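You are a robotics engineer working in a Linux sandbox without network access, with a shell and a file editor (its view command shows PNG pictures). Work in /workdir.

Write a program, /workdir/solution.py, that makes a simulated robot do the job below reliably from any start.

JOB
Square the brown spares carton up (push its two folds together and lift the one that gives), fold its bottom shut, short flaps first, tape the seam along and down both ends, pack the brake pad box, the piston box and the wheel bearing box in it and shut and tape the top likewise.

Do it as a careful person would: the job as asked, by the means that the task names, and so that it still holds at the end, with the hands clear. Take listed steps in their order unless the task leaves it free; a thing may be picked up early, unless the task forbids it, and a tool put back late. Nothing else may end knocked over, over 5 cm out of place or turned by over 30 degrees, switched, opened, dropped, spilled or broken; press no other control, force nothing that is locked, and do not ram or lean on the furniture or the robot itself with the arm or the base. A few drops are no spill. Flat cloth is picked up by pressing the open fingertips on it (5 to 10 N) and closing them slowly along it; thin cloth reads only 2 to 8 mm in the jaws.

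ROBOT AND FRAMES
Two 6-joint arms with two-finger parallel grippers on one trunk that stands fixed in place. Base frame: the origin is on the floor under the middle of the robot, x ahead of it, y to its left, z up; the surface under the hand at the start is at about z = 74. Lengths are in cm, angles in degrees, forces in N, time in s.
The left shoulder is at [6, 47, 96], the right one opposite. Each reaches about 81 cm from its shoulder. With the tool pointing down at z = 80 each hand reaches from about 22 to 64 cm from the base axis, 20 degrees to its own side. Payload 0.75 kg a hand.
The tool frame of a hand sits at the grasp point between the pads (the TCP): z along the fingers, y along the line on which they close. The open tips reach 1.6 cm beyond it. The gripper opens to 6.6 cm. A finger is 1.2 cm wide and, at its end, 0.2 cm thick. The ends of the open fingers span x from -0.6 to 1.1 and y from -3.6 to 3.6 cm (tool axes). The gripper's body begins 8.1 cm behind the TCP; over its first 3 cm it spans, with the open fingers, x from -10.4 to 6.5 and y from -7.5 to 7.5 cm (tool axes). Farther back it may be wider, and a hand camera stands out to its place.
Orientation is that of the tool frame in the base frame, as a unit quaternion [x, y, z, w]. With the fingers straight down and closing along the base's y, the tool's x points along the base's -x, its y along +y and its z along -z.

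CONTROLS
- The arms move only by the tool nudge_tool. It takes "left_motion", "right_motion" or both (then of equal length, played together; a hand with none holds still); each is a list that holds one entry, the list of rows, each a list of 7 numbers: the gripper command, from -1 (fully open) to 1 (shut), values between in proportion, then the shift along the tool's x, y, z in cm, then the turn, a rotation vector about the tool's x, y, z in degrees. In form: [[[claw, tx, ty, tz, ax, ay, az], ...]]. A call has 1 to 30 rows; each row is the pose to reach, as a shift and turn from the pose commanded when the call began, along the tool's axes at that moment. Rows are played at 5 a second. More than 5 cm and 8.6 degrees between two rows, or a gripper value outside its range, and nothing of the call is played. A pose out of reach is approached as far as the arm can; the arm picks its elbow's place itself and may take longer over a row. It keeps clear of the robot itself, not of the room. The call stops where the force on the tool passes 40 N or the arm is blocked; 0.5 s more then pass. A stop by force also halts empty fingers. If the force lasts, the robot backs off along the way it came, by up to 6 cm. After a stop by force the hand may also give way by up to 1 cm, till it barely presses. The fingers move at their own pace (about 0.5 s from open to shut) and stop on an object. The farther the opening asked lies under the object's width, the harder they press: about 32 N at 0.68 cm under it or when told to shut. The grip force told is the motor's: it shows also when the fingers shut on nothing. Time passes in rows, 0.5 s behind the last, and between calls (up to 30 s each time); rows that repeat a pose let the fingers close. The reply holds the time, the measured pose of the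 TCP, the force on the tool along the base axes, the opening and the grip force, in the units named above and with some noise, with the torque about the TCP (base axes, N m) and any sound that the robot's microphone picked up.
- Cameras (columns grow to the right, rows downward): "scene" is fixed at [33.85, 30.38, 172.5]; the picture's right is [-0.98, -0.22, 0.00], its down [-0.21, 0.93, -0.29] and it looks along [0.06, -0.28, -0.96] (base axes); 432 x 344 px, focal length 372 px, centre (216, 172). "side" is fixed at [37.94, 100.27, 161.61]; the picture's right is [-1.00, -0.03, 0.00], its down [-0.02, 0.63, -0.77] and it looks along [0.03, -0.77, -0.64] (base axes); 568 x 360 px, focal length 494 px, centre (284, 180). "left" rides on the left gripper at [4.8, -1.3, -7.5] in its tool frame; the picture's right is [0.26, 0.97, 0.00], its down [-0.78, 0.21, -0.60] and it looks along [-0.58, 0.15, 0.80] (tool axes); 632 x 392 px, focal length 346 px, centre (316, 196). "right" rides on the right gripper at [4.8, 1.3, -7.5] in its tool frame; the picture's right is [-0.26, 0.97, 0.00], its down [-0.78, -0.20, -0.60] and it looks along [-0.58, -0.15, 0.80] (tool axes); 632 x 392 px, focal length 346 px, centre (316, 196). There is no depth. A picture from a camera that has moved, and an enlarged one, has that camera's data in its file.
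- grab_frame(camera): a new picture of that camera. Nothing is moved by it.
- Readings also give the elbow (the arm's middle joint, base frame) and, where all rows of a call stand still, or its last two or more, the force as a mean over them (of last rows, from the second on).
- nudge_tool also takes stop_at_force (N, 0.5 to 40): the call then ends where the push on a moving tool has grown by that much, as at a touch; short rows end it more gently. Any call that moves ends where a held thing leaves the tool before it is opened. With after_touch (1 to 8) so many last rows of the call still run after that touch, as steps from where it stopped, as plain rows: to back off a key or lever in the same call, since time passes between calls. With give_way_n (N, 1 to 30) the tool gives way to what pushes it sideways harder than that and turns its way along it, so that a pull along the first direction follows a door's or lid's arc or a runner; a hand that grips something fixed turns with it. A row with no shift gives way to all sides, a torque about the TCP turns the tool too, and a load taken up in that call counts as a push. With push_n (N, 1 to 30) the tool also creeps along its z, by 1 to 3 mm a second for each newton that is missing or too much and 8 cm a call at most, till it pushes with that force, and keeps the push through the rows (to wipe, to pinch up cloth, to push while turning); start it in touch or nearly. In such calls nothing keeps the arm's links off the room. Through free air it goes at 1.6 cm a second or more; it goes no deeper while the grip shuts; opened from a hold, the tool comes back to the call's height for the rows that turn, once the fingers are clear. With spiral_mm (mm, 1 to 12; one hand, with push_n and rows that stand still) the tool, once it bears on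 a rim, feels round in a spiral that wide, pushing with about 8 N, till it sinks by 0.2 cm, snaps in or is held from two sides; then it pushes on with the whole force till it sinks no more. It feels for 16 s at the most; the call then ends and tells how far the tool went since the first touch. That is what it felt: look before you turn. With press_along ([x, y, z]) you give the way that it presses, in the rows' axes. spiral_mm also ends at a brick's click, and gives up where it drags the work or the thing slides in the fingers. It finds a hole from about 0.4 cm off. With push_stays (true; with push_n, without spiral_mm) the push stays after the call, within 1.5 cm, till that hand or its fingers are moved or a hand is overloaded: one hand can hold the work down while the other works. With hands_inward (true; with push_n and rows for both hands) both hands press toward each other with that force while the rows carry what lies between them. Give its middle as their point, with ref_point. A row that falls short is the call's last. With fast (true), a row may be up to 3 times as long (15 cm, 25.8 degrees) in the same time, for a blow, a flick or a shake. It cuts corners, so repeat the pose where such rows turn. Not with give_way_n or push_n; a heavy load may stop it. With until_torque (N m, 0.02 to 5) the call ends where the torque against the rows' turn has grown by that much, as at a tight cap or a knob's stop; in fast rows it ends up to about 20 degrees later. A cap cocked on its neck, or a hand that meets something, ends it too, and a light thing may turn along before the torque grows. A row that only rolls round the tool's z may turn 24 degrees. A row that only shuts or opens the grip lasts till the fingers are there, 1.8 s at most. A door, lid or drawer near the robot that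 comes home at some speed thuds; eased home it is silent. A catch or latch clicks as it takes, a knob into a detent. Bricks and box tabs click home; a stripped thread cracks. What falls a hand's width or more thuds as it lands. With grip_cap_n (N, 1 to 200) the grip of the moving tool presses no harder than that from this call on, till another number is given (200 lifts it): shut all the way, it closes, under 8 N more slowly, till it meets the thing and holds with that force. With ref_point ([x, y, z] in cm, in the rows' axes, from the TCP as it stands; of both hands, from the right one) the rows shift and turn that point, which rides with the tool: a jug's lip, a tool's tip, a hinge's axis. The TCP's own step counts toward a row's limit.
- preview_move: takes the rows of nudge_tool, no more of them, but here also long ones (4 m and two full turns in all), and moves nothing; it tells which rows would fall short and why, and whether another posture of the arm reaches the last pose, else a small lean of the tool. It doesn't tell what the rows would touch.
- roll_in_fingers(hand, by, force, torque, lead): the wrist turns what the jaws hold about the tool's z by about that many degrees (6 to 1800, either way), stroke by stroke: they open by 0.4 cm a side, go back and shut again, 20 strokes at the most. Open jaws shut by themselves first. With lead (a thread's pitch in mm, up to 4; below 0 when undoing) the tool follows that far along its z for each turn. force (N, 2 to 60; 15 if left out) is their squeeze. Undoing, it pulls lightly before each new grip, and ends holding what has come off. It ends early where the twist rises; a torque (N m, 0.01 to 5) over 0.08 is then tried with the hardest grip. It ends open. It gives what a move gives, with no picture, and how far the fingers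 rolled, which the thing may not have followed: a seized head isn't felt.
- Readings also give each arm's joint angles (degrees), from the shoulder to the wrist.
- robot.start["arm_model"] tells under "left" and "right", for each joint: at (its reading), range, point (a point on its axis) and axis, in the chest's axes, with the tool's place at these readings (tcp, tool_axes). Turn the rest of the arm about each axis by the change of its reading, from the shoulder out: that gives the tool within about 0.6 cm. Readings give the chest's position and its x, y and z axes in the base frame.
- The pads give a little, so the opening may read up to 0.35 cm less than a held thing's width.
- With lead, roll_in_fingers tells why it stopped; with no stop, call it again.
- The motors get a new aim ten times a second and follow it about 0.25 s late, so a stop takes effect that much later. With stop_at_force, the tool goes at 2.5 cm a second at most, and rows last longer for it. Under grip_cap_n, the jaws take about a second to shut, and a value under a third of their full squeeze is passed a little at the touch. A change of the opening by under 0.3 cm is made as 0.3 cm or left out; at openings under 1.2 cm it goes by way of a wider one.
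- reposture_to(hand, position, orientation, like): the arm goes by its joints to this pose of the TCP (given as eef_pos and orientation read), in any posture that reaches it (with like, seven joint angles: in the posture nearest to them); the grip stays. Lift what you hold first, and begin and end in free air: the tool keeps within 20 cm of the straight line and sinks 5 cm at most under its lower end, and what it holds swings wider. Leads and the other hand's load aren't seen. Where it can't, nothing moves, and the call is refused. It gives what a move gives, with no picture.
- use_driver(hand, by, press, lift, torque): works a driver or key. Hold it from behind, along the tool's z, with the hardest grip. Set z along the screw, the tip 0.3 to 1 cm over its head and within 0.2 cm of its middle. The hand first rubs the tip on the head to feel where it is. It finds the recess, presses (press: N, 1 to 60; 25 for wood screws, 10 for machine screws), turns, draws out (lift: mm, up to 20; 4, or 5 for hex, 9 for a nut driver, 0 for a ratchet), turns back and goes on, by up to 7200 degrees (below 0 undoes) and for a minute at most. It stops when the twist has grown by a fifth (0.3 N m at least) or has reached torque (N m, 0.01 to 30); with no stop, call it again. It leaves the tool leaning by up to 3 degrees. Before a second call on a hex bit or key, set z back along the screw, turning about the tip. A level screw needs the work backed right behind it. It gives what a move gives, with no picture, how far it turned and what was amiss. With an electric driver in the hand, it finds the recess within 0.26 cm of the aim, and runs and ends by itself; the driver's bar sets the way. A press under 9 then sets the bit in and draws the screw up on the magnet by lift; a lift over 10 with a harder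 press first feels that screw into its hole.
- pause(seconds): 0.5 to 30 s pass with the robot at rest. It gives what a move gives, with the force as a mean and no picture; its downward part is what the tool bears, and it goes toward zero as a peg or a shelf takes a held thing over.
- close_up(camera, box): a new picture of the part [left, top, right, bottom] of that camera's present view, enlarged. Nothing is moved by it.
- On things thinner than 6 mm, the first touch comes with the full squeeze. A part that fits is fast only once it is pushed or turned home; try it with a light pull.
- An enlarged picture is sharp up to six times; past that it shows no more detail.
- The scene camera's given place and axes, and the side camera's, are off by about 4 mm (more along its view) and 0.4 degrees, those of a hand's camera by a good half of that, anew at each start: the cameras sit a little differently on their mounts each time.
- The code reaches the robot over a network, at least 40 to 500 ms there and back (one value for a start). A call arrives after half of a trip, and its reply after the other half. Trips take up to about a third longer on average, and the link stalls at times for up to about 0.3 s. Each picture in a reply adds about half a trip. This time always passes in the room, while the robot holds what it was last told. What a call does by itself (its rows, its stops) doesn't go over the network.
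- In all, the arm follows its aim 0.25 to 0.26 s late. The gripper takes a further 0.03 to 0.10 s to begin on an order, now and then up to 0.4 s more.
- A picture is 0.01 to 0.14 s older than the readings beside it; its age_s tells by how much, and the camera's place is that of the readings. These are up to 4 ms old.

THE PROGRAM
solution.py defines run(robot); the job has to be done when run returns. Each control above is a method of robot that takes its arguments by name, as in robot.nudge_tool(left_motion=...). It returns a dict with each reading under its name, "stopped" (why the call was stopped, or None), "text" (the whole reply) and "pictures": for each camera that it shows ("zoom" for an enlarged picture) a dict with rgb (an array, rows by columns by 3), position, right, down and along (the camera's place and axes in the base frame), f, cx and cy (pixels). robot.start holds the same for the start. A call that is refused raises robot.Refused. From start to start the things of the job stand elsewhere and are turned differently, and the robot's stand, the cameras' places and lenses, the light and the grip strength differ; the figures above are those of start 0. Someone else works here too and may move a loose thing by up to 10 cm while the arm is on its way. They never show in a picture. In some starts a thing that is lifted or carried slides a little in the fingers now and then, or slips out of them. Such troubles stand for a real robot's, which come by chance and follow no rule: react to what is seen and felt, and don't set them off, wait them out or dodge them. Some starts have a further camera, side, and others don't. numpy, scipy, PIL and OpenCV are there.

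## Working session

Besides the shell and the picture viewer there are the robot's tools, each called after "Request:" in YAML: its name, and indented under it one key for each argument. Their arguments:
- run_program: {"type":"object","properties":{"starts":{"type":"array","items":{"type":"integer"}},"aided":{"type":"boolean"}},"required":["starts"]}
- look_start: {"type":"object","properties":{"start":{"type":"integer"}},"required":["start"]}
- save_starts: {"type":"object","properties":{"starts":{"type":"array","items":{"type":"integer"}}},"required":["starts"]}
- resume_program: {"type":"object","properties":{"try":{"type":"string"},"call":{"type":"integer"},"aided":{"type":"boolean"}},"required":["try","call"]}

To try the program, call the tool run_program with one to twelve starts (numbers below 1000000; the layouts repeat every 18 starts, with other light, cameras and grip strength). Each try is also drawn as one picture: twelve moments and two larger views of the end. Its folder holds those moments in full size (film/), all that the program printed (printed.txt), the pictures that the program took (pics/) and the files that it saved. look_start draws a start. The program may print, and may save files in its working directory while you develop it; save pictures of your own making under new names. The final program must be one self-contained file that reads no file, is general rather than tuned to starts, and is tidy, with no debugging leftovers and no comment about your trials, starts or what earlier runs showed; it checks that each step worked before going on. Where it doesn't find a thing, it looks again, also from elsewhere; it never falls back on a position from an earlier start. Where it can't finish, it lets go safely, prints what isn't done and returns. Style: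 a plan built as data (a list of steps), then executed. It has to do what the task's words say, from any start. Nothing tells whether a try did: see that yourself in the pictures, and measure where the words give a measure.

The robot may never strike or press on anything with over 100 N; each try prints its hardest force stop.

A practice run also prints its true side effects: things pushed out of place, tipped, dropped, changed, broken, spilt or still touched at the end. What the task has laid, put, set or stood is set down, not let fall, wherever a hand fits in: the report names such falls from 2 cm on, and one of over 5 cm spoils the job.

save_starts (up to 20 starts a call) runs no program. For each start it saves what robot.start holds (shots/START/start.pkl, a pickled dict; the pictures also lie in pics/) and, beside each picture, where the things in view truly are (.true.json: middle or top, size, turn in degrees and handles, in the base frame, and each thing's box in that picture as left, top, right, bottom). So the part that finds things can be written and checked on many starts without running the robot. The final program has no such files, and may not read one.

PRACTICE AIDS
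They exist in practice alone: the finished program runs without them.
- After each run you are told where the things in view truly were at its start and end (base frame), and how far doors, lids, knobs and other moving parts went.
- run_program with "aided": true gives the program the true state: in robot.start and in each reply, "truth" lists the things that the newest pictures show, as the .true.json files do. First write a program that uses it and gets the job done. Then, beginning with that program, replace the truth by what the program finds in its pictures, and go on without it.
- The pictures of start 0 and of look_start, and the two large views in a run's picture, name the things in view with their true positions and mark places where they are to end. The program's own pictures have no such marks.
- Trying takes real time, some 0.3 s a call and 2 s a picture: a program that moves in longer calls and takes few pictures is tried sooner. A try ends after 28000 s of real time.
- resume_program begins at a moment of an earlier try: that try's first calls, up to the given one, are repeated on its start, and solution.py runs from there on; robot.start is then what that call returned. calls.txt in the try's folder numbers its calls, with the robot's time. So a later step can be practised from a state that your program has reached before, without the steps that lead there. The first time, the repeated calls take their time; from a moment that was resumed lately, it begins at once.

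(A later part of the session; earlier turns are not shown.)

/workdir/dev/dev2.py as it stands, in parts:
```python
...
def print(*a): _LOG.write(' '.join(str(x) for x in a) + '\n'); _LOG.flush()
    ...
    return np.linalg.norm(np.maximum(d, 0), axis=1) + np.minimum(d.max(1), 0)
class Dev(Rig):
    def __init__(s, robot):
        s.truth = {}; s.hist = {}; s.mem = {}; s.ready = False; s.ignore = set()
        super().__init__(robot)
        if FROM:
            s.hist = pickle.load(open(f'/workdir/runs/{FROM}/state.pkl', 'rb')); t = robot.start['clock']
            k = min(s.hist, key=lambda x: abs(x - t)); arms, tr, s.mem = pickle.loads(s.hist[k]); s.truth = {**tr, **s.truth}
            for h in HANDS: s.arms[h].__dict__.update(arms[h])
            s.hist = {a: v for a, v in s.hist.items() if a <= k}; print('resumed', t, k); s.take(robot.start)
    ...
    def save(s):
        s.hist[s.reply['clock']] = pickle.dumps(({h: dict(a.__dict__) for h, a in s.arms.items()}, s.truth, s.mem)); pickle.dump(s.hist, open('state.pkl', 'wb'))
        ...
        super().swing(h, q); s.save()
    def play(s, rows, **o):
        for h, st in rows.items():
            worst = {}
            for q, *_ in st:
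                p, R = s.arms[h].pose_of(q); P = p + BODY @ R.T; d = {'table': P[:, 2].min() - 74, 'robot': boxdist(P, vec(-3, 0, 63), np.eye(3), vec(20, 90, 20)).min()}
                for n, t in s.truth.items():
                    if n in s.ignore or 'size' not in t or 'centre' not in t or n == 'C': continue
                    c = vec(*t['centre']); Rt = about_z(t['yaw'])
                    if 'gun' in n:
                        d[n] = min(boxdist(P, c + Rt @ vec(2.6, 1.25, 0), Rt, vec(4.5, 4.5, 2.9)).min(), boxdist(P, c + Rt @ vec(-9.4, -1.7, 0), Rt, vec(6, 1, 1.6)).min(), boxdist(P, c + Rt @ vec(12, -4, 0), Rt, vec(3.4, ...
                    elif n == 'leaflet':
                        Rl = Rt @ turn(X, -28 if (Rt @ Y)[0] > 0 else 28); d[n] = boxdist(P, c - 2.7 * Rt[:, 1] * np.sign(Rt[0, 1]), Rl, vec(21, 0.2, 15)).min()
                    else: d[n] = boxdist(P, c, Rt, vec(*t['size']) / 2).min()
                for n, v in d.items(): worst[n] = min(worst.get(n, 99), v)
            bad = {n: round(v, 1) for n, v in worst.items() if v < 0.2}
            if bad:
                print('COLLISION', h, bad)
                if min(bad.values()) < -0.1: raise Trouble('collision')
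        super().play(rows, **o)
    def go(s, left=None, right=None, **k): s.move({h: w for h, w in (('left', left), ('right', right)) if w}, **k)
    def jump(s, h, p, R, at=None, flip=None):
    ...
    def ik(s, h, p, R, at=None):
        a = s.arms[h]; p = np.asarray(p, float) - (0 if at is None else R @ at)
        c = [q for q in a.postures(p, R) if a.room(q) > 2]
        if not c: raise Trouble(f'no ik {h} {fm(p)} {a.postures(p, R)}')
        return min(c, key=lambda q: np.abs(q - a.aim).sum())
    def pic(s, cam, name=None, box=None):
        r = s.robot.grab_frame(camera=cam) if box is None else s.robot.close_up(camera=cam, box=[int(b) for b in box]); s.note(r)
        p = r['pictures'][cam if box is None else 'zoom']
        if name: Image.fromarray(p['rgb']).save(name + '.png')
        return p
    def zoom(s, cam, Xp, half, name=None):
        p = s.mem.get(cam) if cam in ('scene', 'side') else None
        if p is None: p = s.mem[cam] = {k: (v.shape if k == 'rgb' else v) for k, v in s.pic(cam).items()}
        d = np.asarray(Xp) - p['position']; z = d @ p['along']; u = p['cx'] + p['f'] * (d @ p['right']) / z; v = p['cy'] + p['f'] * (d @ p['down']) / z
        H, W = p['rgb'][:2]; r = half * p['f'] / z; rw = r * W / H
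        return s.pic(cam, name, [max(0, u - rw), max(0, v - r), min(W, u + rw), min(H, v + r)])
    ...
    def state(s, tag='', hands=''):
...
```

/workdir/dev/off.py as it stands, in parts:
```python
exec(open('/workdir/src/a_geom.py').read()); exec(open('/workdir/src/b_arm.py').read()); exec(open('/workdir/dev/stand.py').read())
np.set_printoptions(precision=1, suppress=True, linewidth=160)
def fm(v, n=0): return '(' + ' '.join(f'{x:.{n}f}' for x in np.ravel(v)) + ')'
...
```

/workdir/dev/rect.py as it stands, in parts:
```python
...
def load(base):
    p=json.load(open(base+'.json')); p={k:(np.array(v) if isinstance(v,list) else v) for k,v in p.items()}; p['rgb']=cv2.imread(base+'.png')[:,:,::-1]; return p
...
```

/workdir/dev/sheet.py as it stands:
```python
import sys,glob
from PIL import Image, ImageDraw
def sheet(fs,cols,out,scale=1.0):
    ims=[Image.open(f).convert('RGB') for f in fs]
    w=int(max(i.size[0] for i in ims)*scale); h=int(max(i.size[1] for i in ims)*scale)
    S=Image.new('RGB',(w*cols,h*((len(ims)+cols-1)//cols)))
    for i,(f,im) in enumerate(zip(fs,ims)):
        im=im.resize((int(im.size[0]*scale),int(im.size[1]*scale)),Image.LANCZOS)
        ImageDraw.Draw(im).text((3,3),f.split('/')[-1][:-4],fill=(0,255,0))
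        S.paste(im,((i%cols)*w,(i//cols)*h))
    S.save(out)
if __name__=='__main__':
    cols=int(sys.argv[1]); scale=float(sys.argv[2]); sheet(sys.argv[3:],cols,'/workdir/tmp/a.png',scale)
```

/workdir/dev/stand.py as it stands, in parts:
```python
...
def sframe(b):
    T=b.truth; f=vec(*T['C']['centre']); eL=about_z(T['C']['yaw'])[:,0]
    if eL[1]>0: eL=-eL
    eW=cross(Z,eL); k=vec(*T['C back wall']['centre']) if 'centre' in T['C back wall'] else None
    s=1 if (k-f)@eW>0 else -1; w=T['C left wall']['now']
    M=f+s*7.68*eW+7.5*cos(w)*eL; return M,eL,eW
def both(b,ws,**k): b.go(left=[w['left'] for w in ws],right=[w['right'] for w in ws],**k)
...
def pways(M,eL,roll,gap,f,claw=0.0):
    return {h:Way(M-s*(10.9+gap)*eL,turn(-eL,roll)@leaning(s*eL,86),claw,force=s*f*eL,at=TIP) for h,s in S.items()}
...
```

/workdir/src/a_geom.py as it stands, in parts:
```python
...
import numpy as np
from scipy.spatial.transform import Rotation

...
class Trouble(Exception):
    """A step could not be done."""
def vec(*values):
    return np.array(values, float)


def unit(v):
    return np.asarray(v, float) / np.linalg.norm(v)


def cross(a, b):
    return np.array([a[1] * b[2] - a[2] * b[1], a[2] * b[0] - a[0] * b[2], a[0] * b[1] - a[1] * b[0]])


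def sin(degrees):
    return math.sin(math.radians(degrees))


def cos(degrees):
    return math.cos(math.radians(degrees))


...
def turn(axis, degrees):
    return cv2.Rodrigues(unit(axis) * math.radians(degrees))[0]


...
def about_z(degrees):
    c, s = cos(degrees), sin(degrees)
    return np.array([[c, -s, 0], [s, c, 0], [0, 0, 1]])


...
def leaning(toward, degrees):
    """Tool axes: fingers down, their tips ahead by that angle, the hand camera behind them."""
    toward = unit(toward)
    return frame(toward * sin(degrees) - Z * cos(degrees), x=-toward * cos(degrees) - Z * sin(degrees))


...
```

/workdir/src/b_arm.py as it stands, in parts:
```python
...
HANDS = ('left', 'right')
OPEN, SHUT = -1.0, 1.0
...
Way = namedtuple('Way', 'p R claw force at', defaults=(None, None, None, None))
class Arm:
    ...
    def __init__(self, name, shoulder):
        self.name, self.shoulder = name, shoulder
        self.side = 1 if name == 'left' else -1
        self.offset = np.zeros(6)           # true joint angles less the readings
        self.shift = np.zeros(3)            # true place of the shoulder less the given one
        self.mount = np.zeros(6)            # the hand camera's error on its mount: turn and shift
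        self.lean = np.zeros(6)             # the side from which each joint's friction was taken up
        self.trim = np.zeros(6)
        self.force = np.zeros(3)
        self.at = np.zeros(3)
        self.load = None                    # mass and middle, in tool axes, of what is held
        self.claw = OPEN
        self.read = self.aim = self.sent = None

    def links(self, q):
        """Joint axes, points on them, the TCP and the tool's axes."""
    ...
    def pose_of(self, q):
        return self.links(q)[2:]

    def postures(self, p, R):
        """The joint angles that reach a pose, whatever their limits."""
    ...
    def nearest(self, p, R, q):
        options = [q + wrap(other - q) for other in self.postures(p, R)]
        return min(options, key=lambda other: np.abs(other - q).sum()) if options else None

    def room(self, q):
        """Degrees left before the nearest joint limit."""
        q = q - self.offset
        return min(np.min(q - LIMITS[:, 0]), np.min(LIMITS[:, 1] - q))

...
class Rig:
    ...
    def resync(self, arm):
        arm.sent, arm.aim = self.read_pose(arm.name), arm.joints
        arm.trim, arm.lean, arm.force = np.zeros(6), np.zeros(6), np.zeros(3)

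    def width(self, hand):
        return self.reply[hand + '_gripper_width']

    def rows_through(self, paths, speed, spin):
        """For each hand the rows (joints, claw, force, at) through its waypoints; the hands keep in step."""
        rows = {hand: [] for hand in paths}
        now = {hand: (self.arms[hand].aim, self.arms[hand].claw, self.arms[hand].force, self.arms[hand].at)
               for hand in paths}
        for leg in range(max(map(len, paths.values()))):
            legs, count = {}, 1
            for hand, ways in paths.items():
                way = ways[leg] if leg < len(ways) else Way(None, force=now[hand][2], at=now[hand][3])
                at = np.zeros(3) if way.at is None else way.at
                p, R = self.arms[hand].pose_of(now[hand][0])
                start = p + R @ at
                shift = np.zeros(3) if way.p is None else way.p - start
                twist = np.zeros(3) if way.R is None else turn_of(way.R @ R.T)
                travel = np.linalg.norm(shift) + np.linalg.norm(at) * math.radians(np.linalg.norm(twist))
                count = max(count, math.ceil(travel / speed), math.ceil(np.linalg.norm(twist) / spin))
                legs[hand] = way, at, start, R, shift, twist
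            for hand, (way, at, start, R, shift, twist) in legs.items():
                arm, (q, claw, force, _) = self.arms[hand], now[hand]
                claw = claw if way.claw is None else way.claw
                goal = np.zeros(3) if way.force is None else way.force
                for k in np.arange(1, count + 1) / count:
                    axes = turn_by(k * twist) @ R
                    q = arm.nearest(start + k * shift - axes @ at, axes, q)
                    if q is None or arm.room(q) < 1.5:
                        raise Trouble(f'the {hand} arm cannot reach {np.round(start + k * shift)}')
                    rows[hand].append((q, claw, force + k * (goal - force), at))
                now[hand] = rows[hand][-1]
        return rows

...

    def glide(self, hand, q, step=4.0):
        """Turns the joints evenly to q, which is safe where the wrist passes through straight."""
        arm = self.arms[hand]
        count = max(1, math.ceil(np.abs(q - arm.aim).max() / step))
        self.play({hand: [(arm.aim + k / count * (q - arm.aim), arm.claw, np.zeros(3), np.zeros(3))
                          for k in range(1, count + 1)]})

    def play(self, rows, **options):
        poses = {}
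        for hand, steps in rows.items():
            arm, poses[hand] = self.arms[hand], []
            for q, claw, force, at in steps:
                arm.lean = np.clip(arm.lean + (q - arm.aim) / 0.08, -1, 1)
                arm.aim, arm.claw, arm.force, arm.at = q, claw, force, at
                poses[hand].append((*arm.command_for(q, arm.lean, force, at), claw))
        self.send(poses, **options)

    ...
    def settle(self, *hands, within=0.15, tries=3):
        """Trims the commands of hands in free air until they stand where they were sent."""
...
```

```bash
cd /workdir && python3 - <<'EOF'
from PIL import Image, ImageDraw
import glob
W=Image.new('RGB',(6*280,3*215))
for s in range(18):
    import pickle
    r=pickle.load(open(f'shots/{s}/start.pkl','rb'))
    im=Image.fromarray(r['pictures']['scene']['rgb']); im.thumbnail((278,213)); ImageDraw.Draw(im).text((2,2),str(s),fill='lime')
    W.paste(im,(s%6*280,s//6*215))
W.save('tmp/a.png')
EOF
```

```text
(no output)
```

View /workdir/tmp/a.png

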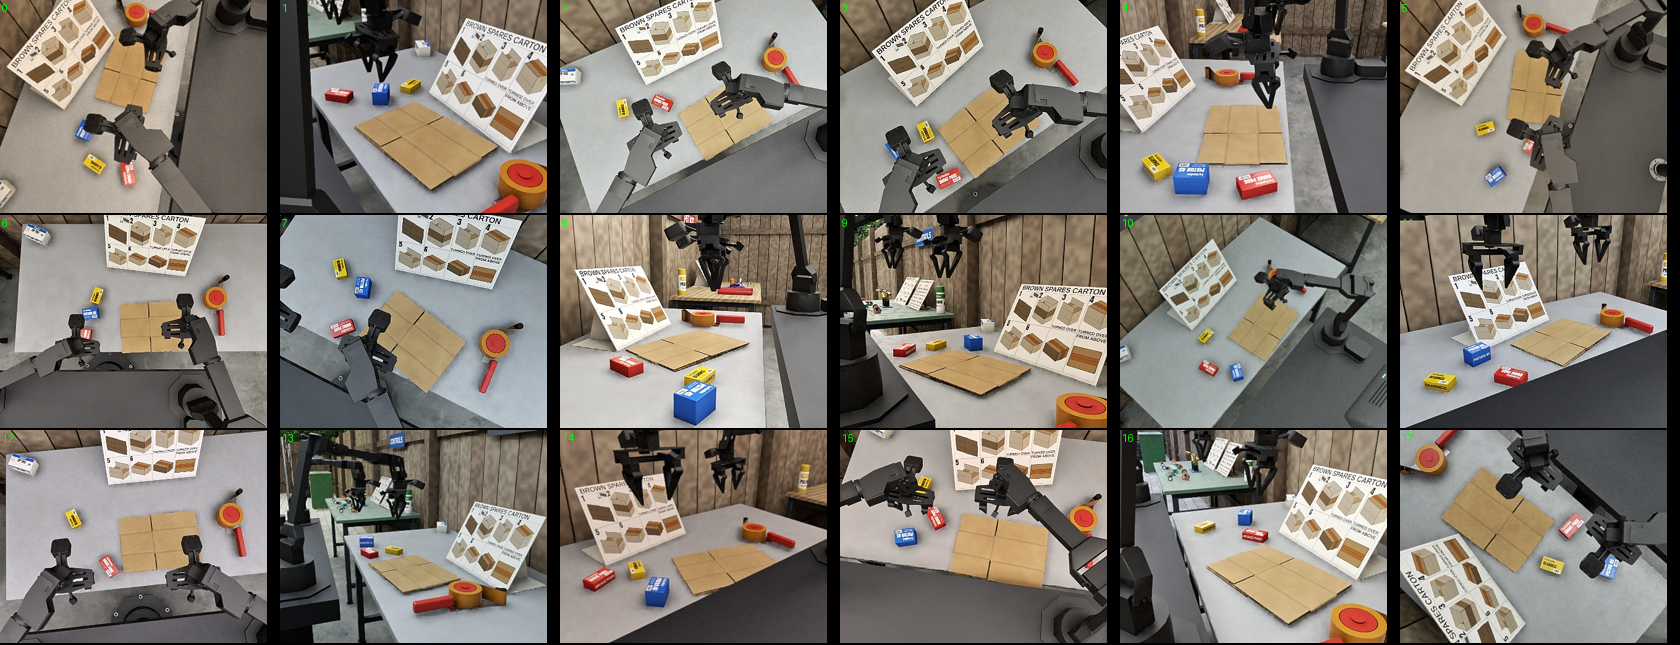

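```bash
cd /workdir && cat dev/mk.sh dev/last.sh dev/off.py && python3 - <<'EOF'
import re
s=open('src/b_arm.py').read()
s=s.replace('''    def rows_through(self, paths, speed, spin):
        """For each hand the rows (joints, claw, force, at) through its waypoints; the hands keep in step."""
        rows = {hand: [] for hand in paths}
        now = {hand: (self.arms[hand].aim, self.arms[hand].claw, self.arms[hand].force, self.arms[hand].at)
               for hand in paths}
''','''    def rows_through(self, paths, speed, spin, begin=None):
        """For each hand the rows (joints, claw, force, at) through its waypoints; the hands keep in step."""
        rows = {hand: [] for hand in paths}
        now = {hand: (arm.aim if begin is None else begin, arm.claw, arm.force, arm.at)
               for hand, arm in self.arms.items() if hand in paths}
''')
s=s.replace('''        self.load = None                    # mass and middle, in tool axes, of what is held
''','''        self.load = None                    # mass and middle, in tool axes, of what is held
        self.held = np.zeros((0, 4))        # its shape, as balls (middle and radius) in tool axes
''')
open('src/b_arm.py','w').write(s)
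EOF
cat > src/c_room.py <<'EOF'

# --------------------------------------------------------------------------- keeping clear
Block = namedtuple('Block', 'middle axes half')
HAND_BALLS = vec(*[(0, y, -8.4, 2.3) for y in (-5.6, -2.8, 0, 2.8, 5.6)], (5, -1.5, -8, 1.8), (5, 1.5, -8, 1.8),
                 (-8.8, 0, -11.2, 3.2), (-5.5, 0, -11.5, 3), (0, 0, -12, 3.5), (0, 0, -16, 3.5), (0, 0, -20, 3.7))
FINGER_BALLS = vec((0.5, 0.1, 1.2, 0.55), (0.3, 0.4, -0.3, 1.0), (0.1, 0.9, -2.2, 1.6), (0, 1.3, -4.8, 2.4))
JOINT_COST = vec(1, 1, 0.8, 0.4, 0.5, 0.3)


def claw_for(gap):
    return 1 - gap / 3.3


def balls_of(arm, q, claw):
    """Middles and radii of balls that cover the hand, what it holds and the forearm."""
    _, points, p, R = arm.links(q)
    finger = FINGER_BALLS + (0, 1.65 * (1 - claw), 0, 0)
    balls = np.vstack([finger, finger * (1, -1, 1, 1), HAND_BALLS, arm.held])
    fore = points[2] + np.linspace(0, 0.85, 6)[:, None] * (points[3] - points[2])
    return np.vstack([p + balls[:, :3] @ R.T, fore]), np.r_[balls[:, 3], [3.6] * 6]


class Mover(Rig):
    """Moves the arms round the things in the room."""

    def __init__(self, robot):
        super().__init__(robot)
        self.blocks = {'table': [Block(vec(50, 0, 44), np.eye(3), vec(80, 150, 30))],
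                       'platform': [Block(vec(-3, 0, 63), np.eye(3), vec(21, 90, 20))]}
        self.dice = np.random.default_rng(0)

    def gauge(self, hand, skip=(), claw=None):
        """A function that tells how far an arm, at given joint angles, is from everything else."""
        arm, other = self.arms[hand], self.arms[HANDS[hand == 'left']]
        middle, axes, half = map(np.array, zip(*[block for name, blocks in self.blocks.items() if name not in skip
                                                 for block in blocks]))
        others, sizes = balls_of(other, other.aim, other.claw)

        def clearance(q):
            points, radii = balls_of(arm, q, arm.claw if claw is None else claw)
            out = np.abs((points - middle[:, None]) @ axes) - half[:, None]
            gap = (np.linalg.norm(np.maximum(out, 0), axis=2) + np.minimum(out.max(2), 0) - radii).min()
            if other.name in skip:
                return gap
            return min(gap, (np.linalg.norm(points[:, None] - others, axis=2) - radii[:, None] - sizes).min() - 1)
        return clearance

    def route(self, hand, goal, margin=2.0, skip=()):
        """Joint angles to pass on a free way to the goal."""
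        arm, clearance = self.arms[hand], self.gauge(hand, skip)
        ends = [(q, clearance(q)) for q in (arm.aim, goal)]

        def free(q):
            need = min(margin, *(gap - 0.15 + 0.08 * np.abs((q - end) * JOINT_COST).max() for end, gap in ends))
            return clearance(q) > need

        def free_between(a, b):
            count = math.ceil(np.abs((b - a) * JOINT_COST).max() / 1.2) + 1
            return all(free(a + k / count * (b - a)) for k in self.dice.permutation(count))

        nodes = [arm.aim, goal]
        for q in (arm.aim, goal):
            p, R = arm.pose_of(q)
            for back, up in ((0, 5), (0, 12), (0, 22), (5, 0), (5, 10)):
                near = arm.nearest(p - back * R[:, 2] + up * Z, R, q)
                if near is not None and arm.room(near) > 3 and free(near):
                    nodes.append(near)
        blocked, known = set(), set()
        for spread in (15, 25, 35, 50):
            for share in self.dice.random(60):
                q = arm.aim + share * (goal - arm.aim) + spread * self.dice.normal(size=6) - vec(0, 15, 0, 0, 0, 0)
                if arm.room(q) > 5 and arm.links(q)[1][3, 0] > 14 and free(q):
                    nodes.append(q)
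            cost = 8 + np.linalg.norm((np.array(nodes)[:, None] - nodes) * JOINT_COST, axis=2)
            while True:
                for a, b in blocked:
                    cost[a, b] = cost[b, a] = 0
                before, path = dijkstra(cost, indices=0, return_predecessors=True)[1], [1]
                while path[-1] > 0:
                    path.append(before[path[-1]])
                if path[-1] < 0:
                    break
                for a, b in zip(path, path[1:]):
                    if (a, b) not in known:
                        (known if free_between(nodes[a], nodes[b]) else blocked).add((a, b))
                    if (a, b) in blocked:
                        break
                else:
                    return [nodes[k] for k in path[-2::-1]]
        raise Trouble(f'no free way for the {hand} arm')

    def travel(self, hand, goal, step=5.0, **options):
        """Takes an arm through free air to the given joint angles."""
        arm = self.arms[hand]
        for _ in range(3):
            self.glide(hand, self.route(hand, goal, **options), step)
            if np.abs(arm.joints - goal).max() < 8:
                return
            self.resync(arm)
        raise Trouble(f'the {hand} arm did not reach its posture')

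    def posture_for(self, hand, ways, skip=()):
        """The joint angles at the first waypoint from which the arm gets best through all of them."""
        arm, first, options = self.arms[hand], ways[0], []
        clearance = self.gauge(hand, (*skip, *HANDS), first.claw)
        for q in arm.postures(first.p - (0 if first.at is None else first.R @ first.at), first.R):
            try:
                path = np.array([q] + [row[0] for row in self.rows_through({hand: ways}, 2, 6, q)[hand]])
            except Trouble:
                continue
            if min(map(clearance, path)) > -0.5:
                cramped = max(0, 12 - min(map(arm.room, path))) + max(0, np.abs(np.diff(path, axis=0)).max() - 12)
                options.append((np.abs((q - arm.aim) * JOINT_COST).sum() + 30 * cramped, q))
        if not options:
            raise Trouble(f'the {hand} arm has no room at {np.round(first.p)}')
        return min(options, key=lambda option: option[0])[1]

    def get_ready(self, paths, skip=(), **options):
        """Takes each hand to its first waypoint, in a posture that suits the rest."""
        goals = {hand: self.posture_for(hand, ways, skip) for hand, ways in paths.items()}
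        for hand, ways in paths.items():
            if ways[0].claw is not None:
                self.arms[hand].claw = ways[0].claw
            self.travel(hand, goals[hand], **options)
EOF
python3 - <<'EOF'
s=open('/workdir/src/b_arm.py').read()
old=s[s.index("    def glide(self, hand, q, step=4.0):"):s.index("    def play(self, rows")]
new='''    def glide(self, hand, goals, step=4.0):
        """Turns the joints evenly from goal to goal, which is safe where the wrist passes through straight."""
        arm, rows = self.arms[hand], []
        q = arm.aim
        for goal in np.atleast_2d(goals):
            count = max(1, math.ceil(np.abs(goal - q).max() / step))
            rows += [(q + k / count * (goal - q), arm.claw, np.zeros(3), np.zeros(3)) for k in range(1, count + 1)]
            q = goal
        self.play({hand: rows})

'''
s=s.replace(old,new); open('/workdir/src/b_arm.py','w').write(s)
s=open('/workdir/src/a_geom.py').read()
s=s.replace("from scipy.spatial.transform","from scipy.sparse.csgraph import dijkstra\nfrom scipy.spatial.transform"); open('/workdir/src/a_geom.py','w').write(s)
EOF
grep -n "nudge" runs/072_start0/calls.txt | tail -8
```

```text
#!/bin/bash
cd /workdir; cat src/a_geom.py src/b_arm.py dev/dev2.py "$@" > solution.py; python3 -m py_compile solution.py && echo ok
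#!/bin/bash
# last.sh cols scale glob : log + sheet of newest run
cd /workdir; rm -f tmp/a.png; R=$(ls -d runs/* | sort -t/ -k2 -n | tail -1); cut -c1-220 $R/log.txt; [ -n "$3" ] && ls $R/$3 >/dev/null 2>&1 && python3 dev/sheet.py $1 $2 $R/$3; true
exec(open('/workdir/src/a_geom.py').read()); exec(open('/workdir/src/b_arm.py').read()); exec(open('/workdir/dev/stand.py').read())
np.set_printoptions(precision=1, suppress=True, linewidth=160)
def fm(v, n=0): return '(' + ' '.join(f'{x:.{n}f}' for x in np.ravel(v)) + ')'
ARM={h:Arm(h,vec(6,47*s,96)) for h,s in S.items()}
def show(tag,ws):
    o=tag
    for h,w in ws.items():
        p=w.p-(0 if w.at is None else w.R@w.at); o+=' | '+h[0]+' '+' '.join(fm(q)+('' if ARM[h].room(q)>3 else '!') for q in ARM[h].postures(p,w.R))
    print(o)
187:187 369.7 s nudge_tool
188:188 373.3 s nudge_tool
189:189 376.4 s nudge_tool
190:190 378.3 s nudge_tool
192:192 380.7 s nudge_tool
193:193 386.6 s nudge_tool
195:195 394.1 s nudge_tool
196:196 396.4 s nudge_tool
```

```bash
cd /workdir && python3 - <<'EOF'
s=open('dev/dev2.py').read()
s=s.replace('class Dev(Rig):','class Dev(Mover):')
a=s.index("    def play(s, rows, **o):"); b=s.index("    def go(s,")
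s=s[:a]+'''    def update(s):
        I=np.eye(3)
        for n, t in s.truth.items():
            if 'size' not in t or 'centre' not in t or n.startswith('C'): continue
            c = vec(*t['centre']); Rt = about_z(t['yaw'])
            if 'gun' in n: s.blocks['gun'] = [Block(c + Rt @ vec(2.6, 1.25, 0), Rt, vec(4.8, 4.8, 2.9)), Block(c + Rt @ vec(-9.4, -1.7, 0), Rt, vec(6, 1.1, 1.6)), Block(c + Rt @ vec(12, -4, 0), Rt, vec(3.4, 2.3, 2.9))] if c[2] < 79 else []
            elif n == 'leaflet': s.blocks[n] = [Block(c - 2.7 * Rt[:, 1] * np.sign(Rt[0, 1]), Rt @ turn(X, -28 if (Rt @ Y)[0] > 0 else 28), vec(21, 0.2, 15))]
            else: s.blocks[n] = [Block(c, Rt, vec(*t['size']) / 2)]
    def carton(s, M, eL, top):
        s.blocks['carton'] = [Block(vec(M[0], M[1], (74 + top) / 2), np.column_stack([eL, cross(Z, eL), Z]), vec(10.9, 7.9, (top - 74) / 2))]
'''+s[b:]
open('dev/dev3.py','w').write(s)
EOF
cat > dev/mk.sh <<'EOF'
#!/bin/bash
cd /workdir; cat src/a_geom.py src/b_arm.py src/c_room.py dev/dev3.py "$@" > solution.py; python3 -m py_compile solution.py && echo ok
EOF
cat > dev/e47.py <<'EOF'
FROM='072_start0'
def main(b):
    for a in b.arms.values(): a.held=np.zeros((0,4))
    a=b.arms['right']; a.claw=OPEN; b.glide('right',a.aim); b.glide('right',a.aim+vec(0,-18,0,0,0,0),3)
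    b.zoom('scene',(40,-15,85),35,'f0'); b.update(); print(b.truth['red tape gun'])
    M,eL,eW=sframe(b); b.carton(M,eL,91.8); M[2]=74+8.9; N=vec(40.5,1,M[2]); e2=-Y
    best=None
    for r0 in (90,-90):
        ws=[pways(M,eL,r0,3,0),pways(M,eL,r0,0,0),pways(M,eL,r0,0,6),pways(M+4.5*Z,eL,r0,0,6)]
        ws+=[pways(M+4.5*Z+k*(N-M),unit(eL+k*(e2-eL)),r0*(1-2*k),0,6) for k in np.arange(1,7)/6]
        ws+=[pways(N+0.2*Z,e2,-r0,0,6),pways(N+0.2*Z,e2,-r0,0,0),pways(N+0.2*Z,e2,-r0,3,0)]
        P={h:[w[h] for w in ws] for h in HANDS}
        try: q={h:b.posture_for(h,P[h],('carton',)) for h in HANDS}; print(r0,q); best=ws,P
        except Trouble as e: print(r0,e)
    ws,P=best; t=time.time()
    b.get_ready(P,('carton',)); print('planning',time.time()-t); b.settle(*HANDS); b.zoom('scene',M,25,'f1'); b.state('f1','lr')
    both(b,ws[1:3],speed=0.5,hold=3); both(b,ws[3:4],speed=1); b.zoom('scene',M,25,'f2'); b.state('f2','lr')
    both(b,ws[4:7],speed=1.5,spin=5); b.zoom('scene',M,25,'f3'); b.state('f3','lr')
    both(b,ws[7:10],speed=1.5,spin=5); b.zoom('scene',N,25,'f4'); b.state('f4','lr')
    both(b,ws[10:11],speed=0.7,hold=2); b.zoom('scene',N,25,'f5'); b.state('f5','lr')
    both(b,ws[11:],speed=0.7); b.zoom('scene',N,25,'f6'); b.state('f6','lr')
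EOF
dev/mk.sh dev/gun.py dev/stand.py dev/e47.py
```

```text
ok
```

Request:
resume_program:
  try: "072_start0"
  call: 192
  aided: true

```text
start 0: the program ran to its end; ended at 423 s after 19 calls; force stops 0; side effects: none; picture: runs/073_start0/film.png
truly, at the start (base frame, cm): brown spares carton middle [44.7, -6.8, 74.2], turned -95.0 degrees; brake pad box middle [35.7, 30.8, 75.5], turned -66.0 degrees; brown spares carton inside top [40.2, -6.5, 81.8], turned -95.0 degrees; piston box middle [56.8, 17.9, 76.6], turned -100.0 degrees; wheel bearing box middle [49.8, 30.1, 75.4], turned -20.0 degrees; brown spares carton left bottom flap middle [36.5, -3.1, 74.8], turned to 0.0 degrees (shut 90.0, open 0.0); brown spares carton front bottom flap middle [35.8, -6.1, 74.2], turned to 0.0 degrees (shut 90.0, open 0.0); brown spares carton left wall middle [44.9, -3.8, 74.8], turned to 2.0 degrees (shut 90.0, open 0.0); brown spares carton back bottom flap middle [34.5, -21.0, 75.1], turned to 0.0 degrees (shut 90.0, open 0.0); brown spares carton back wall middle [43.3, -21.8, 75.1], turned to 178.0 degrees (shut 90.0, open 0.0); brown spares carton left top flap middle [53.4, -4.6, 74.8], turned to 0.0 degrees (shut 90.0, open 0.0); brown spares carton front top flap middle [53.5, -7.6, 74.2], turned to 0.0 degrees (shut 90.0, open 0.0); brown spares carton back top flap middle [52.2, -22.6, 75.1], turned to 0.0 degrees (shut 90.0, open 0.0); leaflet middle [71.5, -12.5, 87.3], turned -109.0 degrees
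truly, at the end (base frame, cm): brown spares carton middle [47.9, 0.9, 79.2], turned -91.0 degrees; brake pad box middle [35.7, 30.8, 75.5], turned -66.0 degrees; brown spares carton inside top [40.1, 1.0, 74.9], turned -91.0 degrees; piston box middle [56.8, 17.9, 76.6], turned -100.0 degrees; wheel bearing box middle [49.8, 30.1, 75.4], turned -20.0 degrees; brown spares carton left wall middle [40.4, 11.7, 79.4], turned to 90.0 degrees (shut 90.0, open 0.0); brown spares carton right wall middle [40.0, -9.7, 79.4], turned to 90.0 degrees (shut 90.0, open 0.0); brown spares carton right top flap middle [40.2, -9.6, 87.8], turned to 1.0 degrees (shut 90.0, open 0.0); brown spares carton left top flap middle [40.5, 11.6, 87.8], turned to 1.3 degrees (shut 90.0, open 0.0); brown spares carton left bottom flap middle [40.2, 7.9, 74.7], turned to 89.7 degrees (shut 90.0, open 0.0); brown spares carton right bottom flap middle [40.0, -5.8, 74.7], turned to 89.7 degrees (shut 90.0, open 0.0); brown spares carton front top flap middle [48.1, 0.9, 88.1], turned to -1.2 degrees (shut 90.0, open 0.0); brown spares carton back wall middle [32.5, 1.1, 79.5], turned to 90.0 degrees (shut 90.0, open 0.0); brown spares carton back top flap middle [32.7, 1.1, 88.4], turned to 1.3 degrees (shut 90.0, open 0.0); brown spares carton front bottom flap middle [44.0, 0.9, 74.2], turned to 89.7 degrees (shut 90.0, open 0.0); brown spares carton back bottom flap middle [36.3, 1.1, 74.3], turned to 89.1 degrees (shut 90.0, open 0.0)
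truly, parts that move: brown spares carton left bottom flap turns from 90 (shut) to 0 (open) degrees: 0 at the start, 0 to 89.7 on the way, 89.7 at the end; brown spares carton front bottom flap turns from 90 (shut) to 0 (open) degrees: 0 at the start, 0 to 89.7 on the way, 89.7 at the end; brown spares carton left wall turns from 90 (shut) to 0 (open) degrees: 2 at the start, 2 to 90 on the way, 90 at the end; brown spares carton back bottom flap turns from 90 (shut) to 0 (open) degrees: 0 at the start, 0 to 89.2 on the way, 89.1 at the end; brown spares carton back wall turns from 90 (shut) to 0 (open) degrees: 178 at the start, 90 to 178 on the way, 90 at the end; brown spares carton left top flap turns from 90 (shut) to 0 (open) degrees: 0 at the start, 0 to 1.3 on the way, 1.3 at the end; brown spares carton front top flap turns from 90 (shut) to 0 (open) degrees: 0 at the start, -2.9 to 0 on the way, -1.2 at the end; brown spares carton back top flap turns from 90 (shut) to 0 (open) degrees: 0 at the start, 0 to 1.4 on the way, 1.3 at the end
```

```bash
cd /workdir && dev/last.sh 4 0.7 'f[0-9]*.png'
```

```text
resumed 380.7 380.7
{'name': 'red tape gun', 'centre': [44.9, -43.4, 76.9], 'size': [30.7, 12.5, 5.8], 'yaw': -1.0, 'tilt': 0, 'foot_top_z': [74.0, 79.8], 'handles': [[35.6, -45.0, 76.9]]}
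90 {'left': array([ 31.3 ,  58.31,  83.88, -74.54, -78.31, 126.22]), 'right': array([ -0.59,  45.76, 125.13, -86.64, -89.46,  99.09])}
-90 {'left': array([ 33.4 ,  54.33,  94.49, -64.26, -75.28, -62.2 ]), 'right': array([  0.53,  44.95, 133.14, -77.48, -89.59, -88.13])}
planning 8.634801626205444
[398.8] f1 C(32.4 -11.4 86.6) y-98 t90 W(90.0) b(90 90 90 89) t(0 0 -1 2) |l(41.5 3.1 82.8) e(-0.0 0.1 -0.1) F(3 -2 -5) |r(37.2 -27.8 82.8) e(0.0 0.0 -0.1) F(-2 0 3)
[404.4] f2 C(32.3 -11.5 91.1) y-98 t90 W(90.0) b(90 90 90 89) t(0 0 -1 2) |l(41.4 -1.8 87.3) e(-0.1 -0.1 -0.1) F(5 4 -4) |r(38.4 -23.2 87.2) e(-0.1 0.1 -0.2) F(1 -6 -4)
[410.3] f3 C(43.5 -6.0 94.8) y-94 t179 W(90.0) b(90 90 90 89) t(0 1 -1 1) |l(40.8 5.1 87.3) e(-0.2 -0.1 -0.1) F(4 4 -4) |r(39.4 -16.5 87.3) e(-0.1 0.1 -0.1) F(-4 -7 2)
[416.2] f4 C(47.4 1.0 83.7) y-90 t90 W(90.0) b(90 90 90 89) t(1 1 -1 1) |l(40.2 11.7 87.2) e(-0.3 -0.2 -0.2) F(0 7 0) |r(40.6 -9.9 87.3) e(0.1 0.0 -0.1) F(-4 -9 2)
[419.5] f5 C(47.5 0.8 79.5) y-91 t90 W(90.0) b(90 90 90 89) t(1 1 -1 1) |l(40.5 11.8 83.0) e(-0.0 -0.1 -0.1) F(-3 7 3) |r(40.5 -9.9 83.1) e(-0.0 0.0 -0.0) F(-3 -8 2)
[422.3] f6 C(47.9 0.9 79.2) y-91 t89 W(90.0) b(90 90 90 89) t(1 1 -1 1) |l(40.4 14.9 83.0) e(-0.1 0.0 -0.1) F(4 -1 -5) |r(40.6 -12.9 83.1) e(0.1 -0.0 0.0) F(4 2 -5)
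```

View /workdir/tmp/a.png

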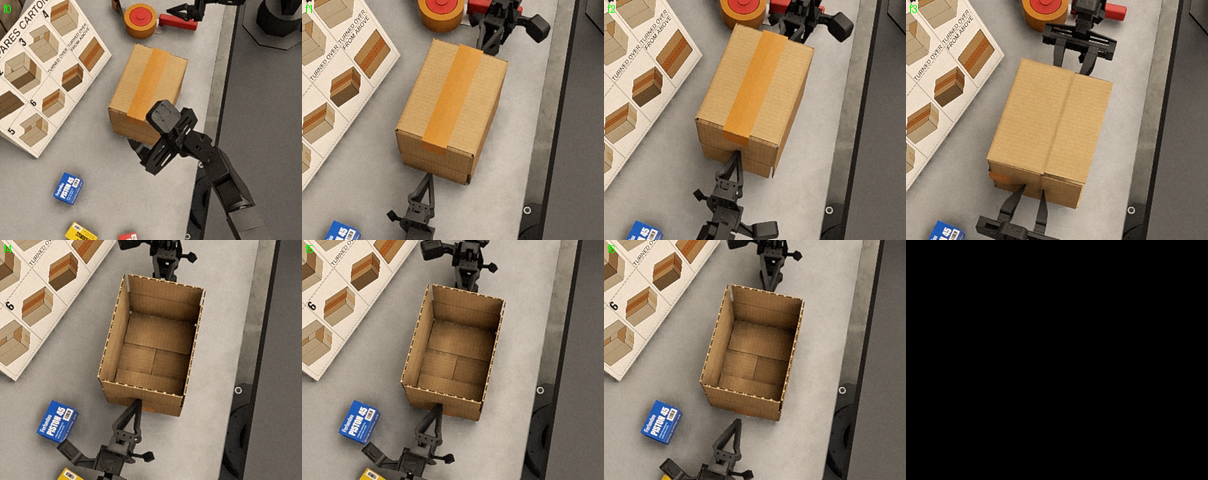

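```bash
cd /workdir
cat > dev/packsearch.py <<'EOF'
exec(open('/workdir/dev/off.py').read())
from scipy.optimize import minimize
def bx(x0,x1,y0,y1,z0,z1,n=5): return np.array([(x,y,z) for x in np.linspace(x0,x1,n) for y in np.linspace(y0,y1,n) for z in np.linspace(z0,z1,3)])
def cyl(r,z0,z1): return np.array([(r*cos(a),r*sin(a),z) for a in range(0,360,30) for z in np.arange(z0,z1,-1.)])
B=np.vstack([bx(-2,2,-7.5,7.5,-7.2,-9.7),bx(-11.4,-4,-2.5,2.5,-9,-13.3,12),bx(4.2,6.4,-2.4,2.4,-6.8,-9),cyl(3.5,-10,-24),bx(-2.8,2.8,-5.5,5.5,-4.6,-7)])
def clear(p,R):
    P=p+B@R.T   # x=W,y=L,z above table
    inside=np.minimum(7.5-np.abs(P[:,0]),10.5-np.abs(P[:,1])); dz=P[:,2]-17.9
    d=np.where(inside>0,np.hypot(inside,np.maximum(dz,0)),dz)
    return d.min()
def pose(x): return turn(Z,x[2])@turn(X,x[1])@leaning(X,x[0])
rng=np.random.default_rng(0)
for L in (0,3.6,5.6):
  for z in (4.5,5,5.5,6,6.5,7):
    best=None
    for k in range(6):
        x0=vec(rng.uniform(5,35),rng.uniform(-5,20),rng.uniform(-30,30),rng.uniform(0,3))
        r=minimize(lambda x:-clear(vec(x[3],L,z),pose(x)),x0,method='Nelder-Mead',options=dict(maxfev=500,initial_simplex=x0+np.vstack([np.zeros(4),np.diag([8,8,12,1])])))
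        if best is None or r.fun<best.fun: best=r
    r0=minimize(lambda x:-clear(vec(x[2],L,z),pose([x[0],x[1],0])),vec(22,3*L,2),method='Nelder-Mead',options=dict(initial_simplex=vec(22,3*L,2)+np.vstack([np.zeros(3),np.diag([6,6,1])])))
    print(L,z,'%.2f'%-best.fun,fm(best.x,1),'| yaw0 %.2f'%-r0.fun,fm(r0.x,1))
EOF
python3 dev/packsearch.py
```

```text
0 4.5 -0.10 (36.9 2.1 -35.7 4.6) | yaw0 -0.59 (26.2 -0.0 2.3)
0 5 0.50 (30.1 -9.0 44.3 3.7) | yaw0 -0.09 (26.2 -0.0 2.3)
0 5.5 0.64 (30.9 6.0 -41.2 3.6) | yaw0 0.21 (27.3 0.0 2.7)
0 6 0.80 (26.9 -11.9 38.7 3.7) | yaw0 0.54 (28.3 -0.0 3.2)
0 6.5 1.09 (28.5 -7.3 33.6 3.6) | yaw0 0.89 (29.5 0.0 3.8)
0 7 1.27 (30.1 -8.5 21.1 4.5) | yaw0 1.23 (29.2 0.0 4.0)
3.6 4.5 0.17 (19.0 20.0 -48.2 3.5) | yaw0 -0.82 (27.1 5.9 2.6)
3.6 5 0.50 (31.6 -7.0 44.2 3.7) | yaw0 -0.32 (27.1 5.9 2.6)
3.6 5.5 0.65 (30.0 -7.6 41.1 3.6) | yaw0 0.10 (27.1 6.8 2.6)
3.6 6 0.85 (32.5 -2.0 37.3 3.5) | yaw0 0.11 (27.9 13.2 2.7)
3.6 6.5 1.08 (29.2 -5.6 33.7 3.5) | yaw0 0.47 (26.6 10.0 2.7)
3.6 7 1.19 (31.9 0.0 27.1 3.8) | yaw0 0.70 (27.6 12.1 3.0)
5.6 4.5 0.19 (42.1 5.8 50.6 3.2) | yaw0 -2.23 (30.0 22.7 3.2)
5.6 5 0.45 (36.9 0.1 44.9 3.5) | yaw0 -1.73 (30.0 22.7 3.2)
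5.6 5.5 0.61 (33.6 -1.8 41.3 3.5) | yaw0 -1.23 (30.0 22.7 3.2)
5.6 6 0.76 (34.4 1.8 38.9 3.4) | yaw0 -0.73 (30.0 22.7 3.2)
5.6 6.5 0.91 (35.6 4.9 36.6 3.4) | yaw0 -0.23 (30.0 22.7 3.2)
5.6 7 1.05 (35.7 7.8 34.8 3.3) | yaw0 0.10 (28.2 23.0 2.8)
```

```bash
cd /workdir && cat > dev/packsearch2.py <<'EOF'
src=open('/workdir/dev/packsearch.py').read(); exec(src[:src.index('rng=')])
from scipy.optimize import differential_evolution
def rect(x,size):
    t=vec(cos(x[2]),sin(x[2])); n=vec(-t[1],t[0]); c=x[3:5]-x[5]*t
    return np.array([c+a*size[0]/2*t+b*size[1]/2*n for a,b in((1,1),(1,-1),(-1,-1),(-1,1))]),(t,n)
def sep(A,Bb):
    return max(max((A[0]@d).min()-(Bb[0]@d).max(),(Bb[0]@d).min()-(A[0]@d).max()) for d in A[1]+Bb[1])
def parts(v,zf):
    f,p=v[:6],v[6:]; A=rect(f,(9,5)); P=rect(p,(7.5,5.4))
    pp=lambda x: turn(Z,x[2])@turn(X,x[1])@leaning(X,x[0])
    wall=lambda r:(vec(7.5,10.5)-np.abs(r[0])).min()
    return clear(vec(f[3],f[4],zf),pp(f)),clear(vec(p[3],p[4],6.8),pp(p)),wall(A),wall(P),sep(A,P)/1.5
for zf,roll in ((5.8,0.01),(5.8,8),(6.4,8)):
  for seed in (0,1):
    r=differential_evolution(lambda v:-min(parts(v,zf)),[(15,42),(-roll,roll),(-60,20),(1,5),(-8,0),(-1,2.5),(15,42),(-roll,roll),(-50,60),(1,5),(0,8),(-1,2)],seed=seed,maxiter=120,popsize=12,tol=1e-4,polish=False)
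    print(zf,roll,fm(parts(r.x,zf),2),fm(r.x[:6],1),fm(r.x[6:],1))
EOF
time python3 dev/packsearch2.py
```

```text
5.8 0.01 (0.59 0.59 0.62 0.68 0.62) (32.7 -0.0 -36.2 3.2 -5.0 1.7) (25.8 0.0 44.1 2.6 5.5 0.6)
5.8 0.01 (0.62 0.61 1.26 0.67 0.60) (32.1 -0.0 -36.5 3.1 -5.0 2.4) (27.5 -0.0 43.8 2.8 5.5 0.8)
5.8 8 (0.59 0.60 0.72 0.78 0.59) (32.0 -0.6 -36.9 3.0 -5.1 1.7) (35.4 5.1 41.2 3.3 6.3 1.7)
5.8 8 (0.61 0.64 1.25 0.66 0.66) (32.2 -0.5 -36.0 3.1 -4.9 2.4) (27.4 4.0 42.9 2.4 5.3 0.3)
6.4 8 (0.69 0.68 0.91 0.81 0.93) (33.9 -7.2 -34.6 2.8 -5.7 1.6) (30.7 7.0 34.7 2.5 5.3 0.6)
6.4 8 (0.74 0.75 0.87 0.78 0.79) (34.4 -5.7 -35.5 3.0 -5.3 1.8) (30.7 5.8 37.9 2.6 5.6 0.7)
real	0m22.973s
user	0m22.979s
sys	0m0.061s
```

```bash
cd /workdir && grep nudge runs/073_start0/calls.txt | tail -1 && cat > dev/e48.py <<'EOF'
FROM='073_start0'
def uframe(b):
    T=b.truth; M=vec(*T['C inside top']['centre']) if 'centre' in T['C inside top'] else vec(*T['C inside top']['top']); eL=about_z(T['C']['yaw'])[:,0]
    if eL[1]>0: eL=-eL
    M[2]=74; return M,eL,cross(Z,eL)
def main(b):
    b.zoom('scene',(42,10,80),35); b.update(); print(b.truth['C inside top'],b.truth['C'])
    M,eL,eW=uframe(b); b.carton(M,eL,92); l=b.arms['left']; r=b.arms['right']
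    b.travel('right',b.ik('right',vec(35,-30,100),leaning(X,20)))
    for k,(n,lean,pl,hd,W,L,z,off) in enumerate([('piston box',27,27,43,2.7,5.5,6.7,0.8),('brake pad box',26,32,-36,3.1,-5,5.8,2.2),('wheel bearing box',32,32,-36,3.1,-5,7.2,1.7)]):
        t=b.truth[n]; c=vec(*t['centre']); sz=t['size']; opts=[]
        for s in (1,-1):
            d=s*about_z(t['yaw'])[:,0]; g=c+off*d+(sz[2]/2+0.15)*Z; R=leaning(d,lean)
            ws=[Way(g+7*Z,R,OPEN),Way(g,R)]
            try: q=b.posture_for('left',ws,(n,)); opts.append((np.abs(q[3:]-vec(0,70,0)).sum(),ws,q))
            except Trouble as e: print(e)
        _,ws,q=min(opts,key=lambda o:o[0]); l.claw=OPEN; b.travel('left',q); b.settle('left')
        b.pic('left',f'g{k}0'); b.go(left=ws[1:],speed=1.5); b.go(left=[Way(None,claw=SHUT)],hold=5,grip_cap_n=15)
        b.go(left=ws[:1] and [ws[0]._replace(claw=SHUT)],speed=1.5); b.pic('left',f'g{k}1'); p,R=l.pose; t=b.truth[n]
        print(n,b.width('left'),b.reply['left_grasp_force'],'rel',fm(R.T@(vec(*t['centre'])-p)),'tilt',t['tilt'],'F',b.reply['left_contact_force'],b.reply['left_moment'])
        del b.blocks[n]; l.held=vec((*(R.T@(c-ws[1].p)),5))
        d=eW*cos(hd)-eL*sin(hd); P=M+W*eW-L*eL; R=leaning(d,pl); w=b.width('left')
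        ws=[Way(P+24*Z,R),Way(P+z*Z,R)]; b.get_ready({'left':ws},('carton',)); b.settle('left'); b.pic('left',f'g{k}2')
        b.go(left=ws[1:],speed=1.2,hold=2); b.zoom('scene',M+10*Z,18,f'g{k}3'); b.state('down','l'); print('   ',b.truth[n])
        b.go(left=[Way(None,claw=claw_for(min(6.6,w+1.0)))],hold=4); l.held=np.zeros((0,4)); b.go(left=ws[:1],speed=1.5); b.pic('left',f'g{k}4'); b.state('up','l'); print('   ',b.truth[n])
        M,eL,eW=uframe(b)
EOF
dev/mk.sh dev/gun.py dev/stand.py dev/e48.py
```

```text
210 422.3 s nudge_tool
ok
```

Request:
resume_program:
  try: "073_start0"
  call: 210
  aided: true

```text
start 0: the program crashed; ended at 423 s after 1 calls; force stops 0; side effects: none; picture: runs/074_start0/film.png
truly, at the start (base frame, cm): brown spares carton middle [44.7, -6.8, 74.2], turned -95.0 degrees; brake pad box middle [35.7, 30.8, 75.5], turned -66.0 degrees; brown spares carton inside top [40.2, -6.5, 81.8], turned -95.0 degrees; piston box middle [56.8, 17.9, 76.6], turned -100.0 degrees; wheel bearing box middle [49.8, 30.1, 75.4], turned -20.0 degrees; brown spares carton left bottom flap middle [36.5, -3.1, 74.8], turned to 0.0 degrees (shut 90.0, open 0.0); brown spares carton front bottom flap middle [35.8, -6.1, 74.2], turned to 0.0 degrees (shut 90.0, open 0.0); brown spares carton left wall middle [44.9, -3.8, 74.8], turned to 2.0 degrees (shut 90.0, open 0.0); brown spares carton back bottom flap middle [34.5, -21.0, 75.1], turned to 0.0 degrees (shut 90.0, open 0.0); brown spares carton back wall middle [43.3, -21.8, 75.1], turned to 178.0 degrees (shut 90.0, open 0.0); brown spares carton left top flap middle [53.4, -4.6, 74.8], turned to 0.0 degrees (shut 90.0, open 0.0); brown spares carton front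 top flap middle [53.5, -7.6, 74.2], turned to 0.0 degrees (shut 90.0, open 0.0); brown spares carton back top flap middle [52.2, -22.6, 75.1], turned to 0.0 degrees (shut 90.0, open 0.0); leaflet middle [71.5, -12.5, 87.3], turned -109.0 degrees
truly, at the end (base frame, cm): brown spares carton middle [47.9, 0.9, 79.2], turned -91.0 degrees; brake pad box middle [35.7, 30.8, 75.5], turned -66.0 degrees; brown spares carton inside top [40.1, 1.0, 74.9], turned -91.0 degrees; piston box middle [56.8, 17.9, 76.6], turned -100.0 degrees; wheel bearing box middle [49.8, 30.1, 75.4], turned -20.0 degrees; brown spares carton left wall middle [40.4, 11.7, 79.4], turned to 90.0 degrees (shut 90.0, open 0.0); brown spares carton right wall middle [40.0, -9.7, 79.4], turned to 90.0 degrees (shut 90.0, open 0.0); brown spares carton right top flap middle [40.2, -9.6, 87.8], turned to 1.0 degrees (shut 90.0, open 0.0); brown spares carton left top flap middle [40.5, 11.6, 87.8], turned to 1.3 degrees (shut 90.0, open 0.0); brown spares carton left bottom flap middle [40.2, 7.9, 74.7], turned to 89.7 degrees (shut 90.0, open 0.0); brown spares carton right bottom flap middle [40.0, -5.8, 74.7], turned to 89.7 degrees (shut 90.0, open 0.0); brown spares carton front top flap middle [48.1, 0.9, 88.1], turned to -1.2 degrees (shut 90.0, open 0.0); brown spares carton back wall middle [32.5, 1.1, 79.5], turned to 90.0 degrees (shut 90.0, open 0.0); brown spares carton back top flap middle [32.7, 1.1, 88.4], turned to 1.3 degrees (shut 90.0, open 0.0); brown spares carton front bottom flap middle [44.0, 0.9, 74.2], turned to 89.7 degrees (shut 90.0, open 0.0); brown spares carton back bottom flap middle [36.3, 1.1, 74.3], turned to 89.1 degrees (shut 90.0, open 0.0)
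truly, parts that move: brown spares carton left bottom flap turns from 90 (shut) to 0 (open) degrees: 0 at the start, 0 to 89.7 on the way, 89.7 at the end; brown spares carton front bottom flap turns from 90 (shut) to 0 (open) degrees: 0 at the start, 0 to 89.7 on the way, 89.7 at the end; brown spares carton left wall turns from 90 (shut) to 0 (open) degrees: 2 at the start, 2 to 90 on the way, 90 at the end; brown spares carton back bottom flap turns from 90 (shut) to 0 (open) degrees: 0 at the start, 0 to 89.2 on the way, 89.1 at the end; brown spares carton back wall turns from 90 (shut) to 0 (open) degrees: 178 at the start, 90 to 178 on the way, 90 at the end; brown spares carton left top flap turns from 90 (shut) to 0 (open) degrees: 0 at the start, 0 to 1.3 on the way, 1.3 at the end; brown spares carton front top flap turns from 90 (shut) to 0 (open) degrees: 0 at the start, -1.2 to 0 on the way, -1.2 at the end; brown spares carton back top flap turns from 90 (shut) to 0 (open) degrees: 0 at the start, 0 to 1.3 on the way, 1.3 at the end
Traceback (most recent call last):
  File "solution.py", line 554, in run
    try: main(Dev(robot))
         ~~~~^^^^^^^^^^^^
  File "solution.py", line 638, in main
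    b.zoom('scene',(42,10,80),35); b.update(); print(b.truth['C inside top'],b.truth['C'])
                                                     ~~~~~~~^^^^^^^^^^^^^^^^
KeyError: 'C inside top'
```

```bash
cd /workdir && dev/last.sh 5 0.45 'g[0-9]*.png'
```

```text
resumed 422.3 422.3
```

View /workdir/tmp/a.png

```text
The path /workdir/tmp/a.png does not exist. Please provide a valid path.
```

```bash
cd /workdir && python3 - <<'EOF'
s=open('dev/e48.py').read()
a=s.index('def uframe'); b=s.index('def main')
s=s[:a]+s[b:]
s=s.replace("print(b.truth['C inside top'],b.truth['C'])","")
open('dev/e48.py','w').write(s)
open('dev/stand.py','a').write('''def uframe(b):
    M,eL,eW=sframe(b); M[2]=74; return M,eL,eW
''')
EOF
dev/mk.sh dev/gun.py dev/stand.py dev/e48.py
```

```text
ok
```

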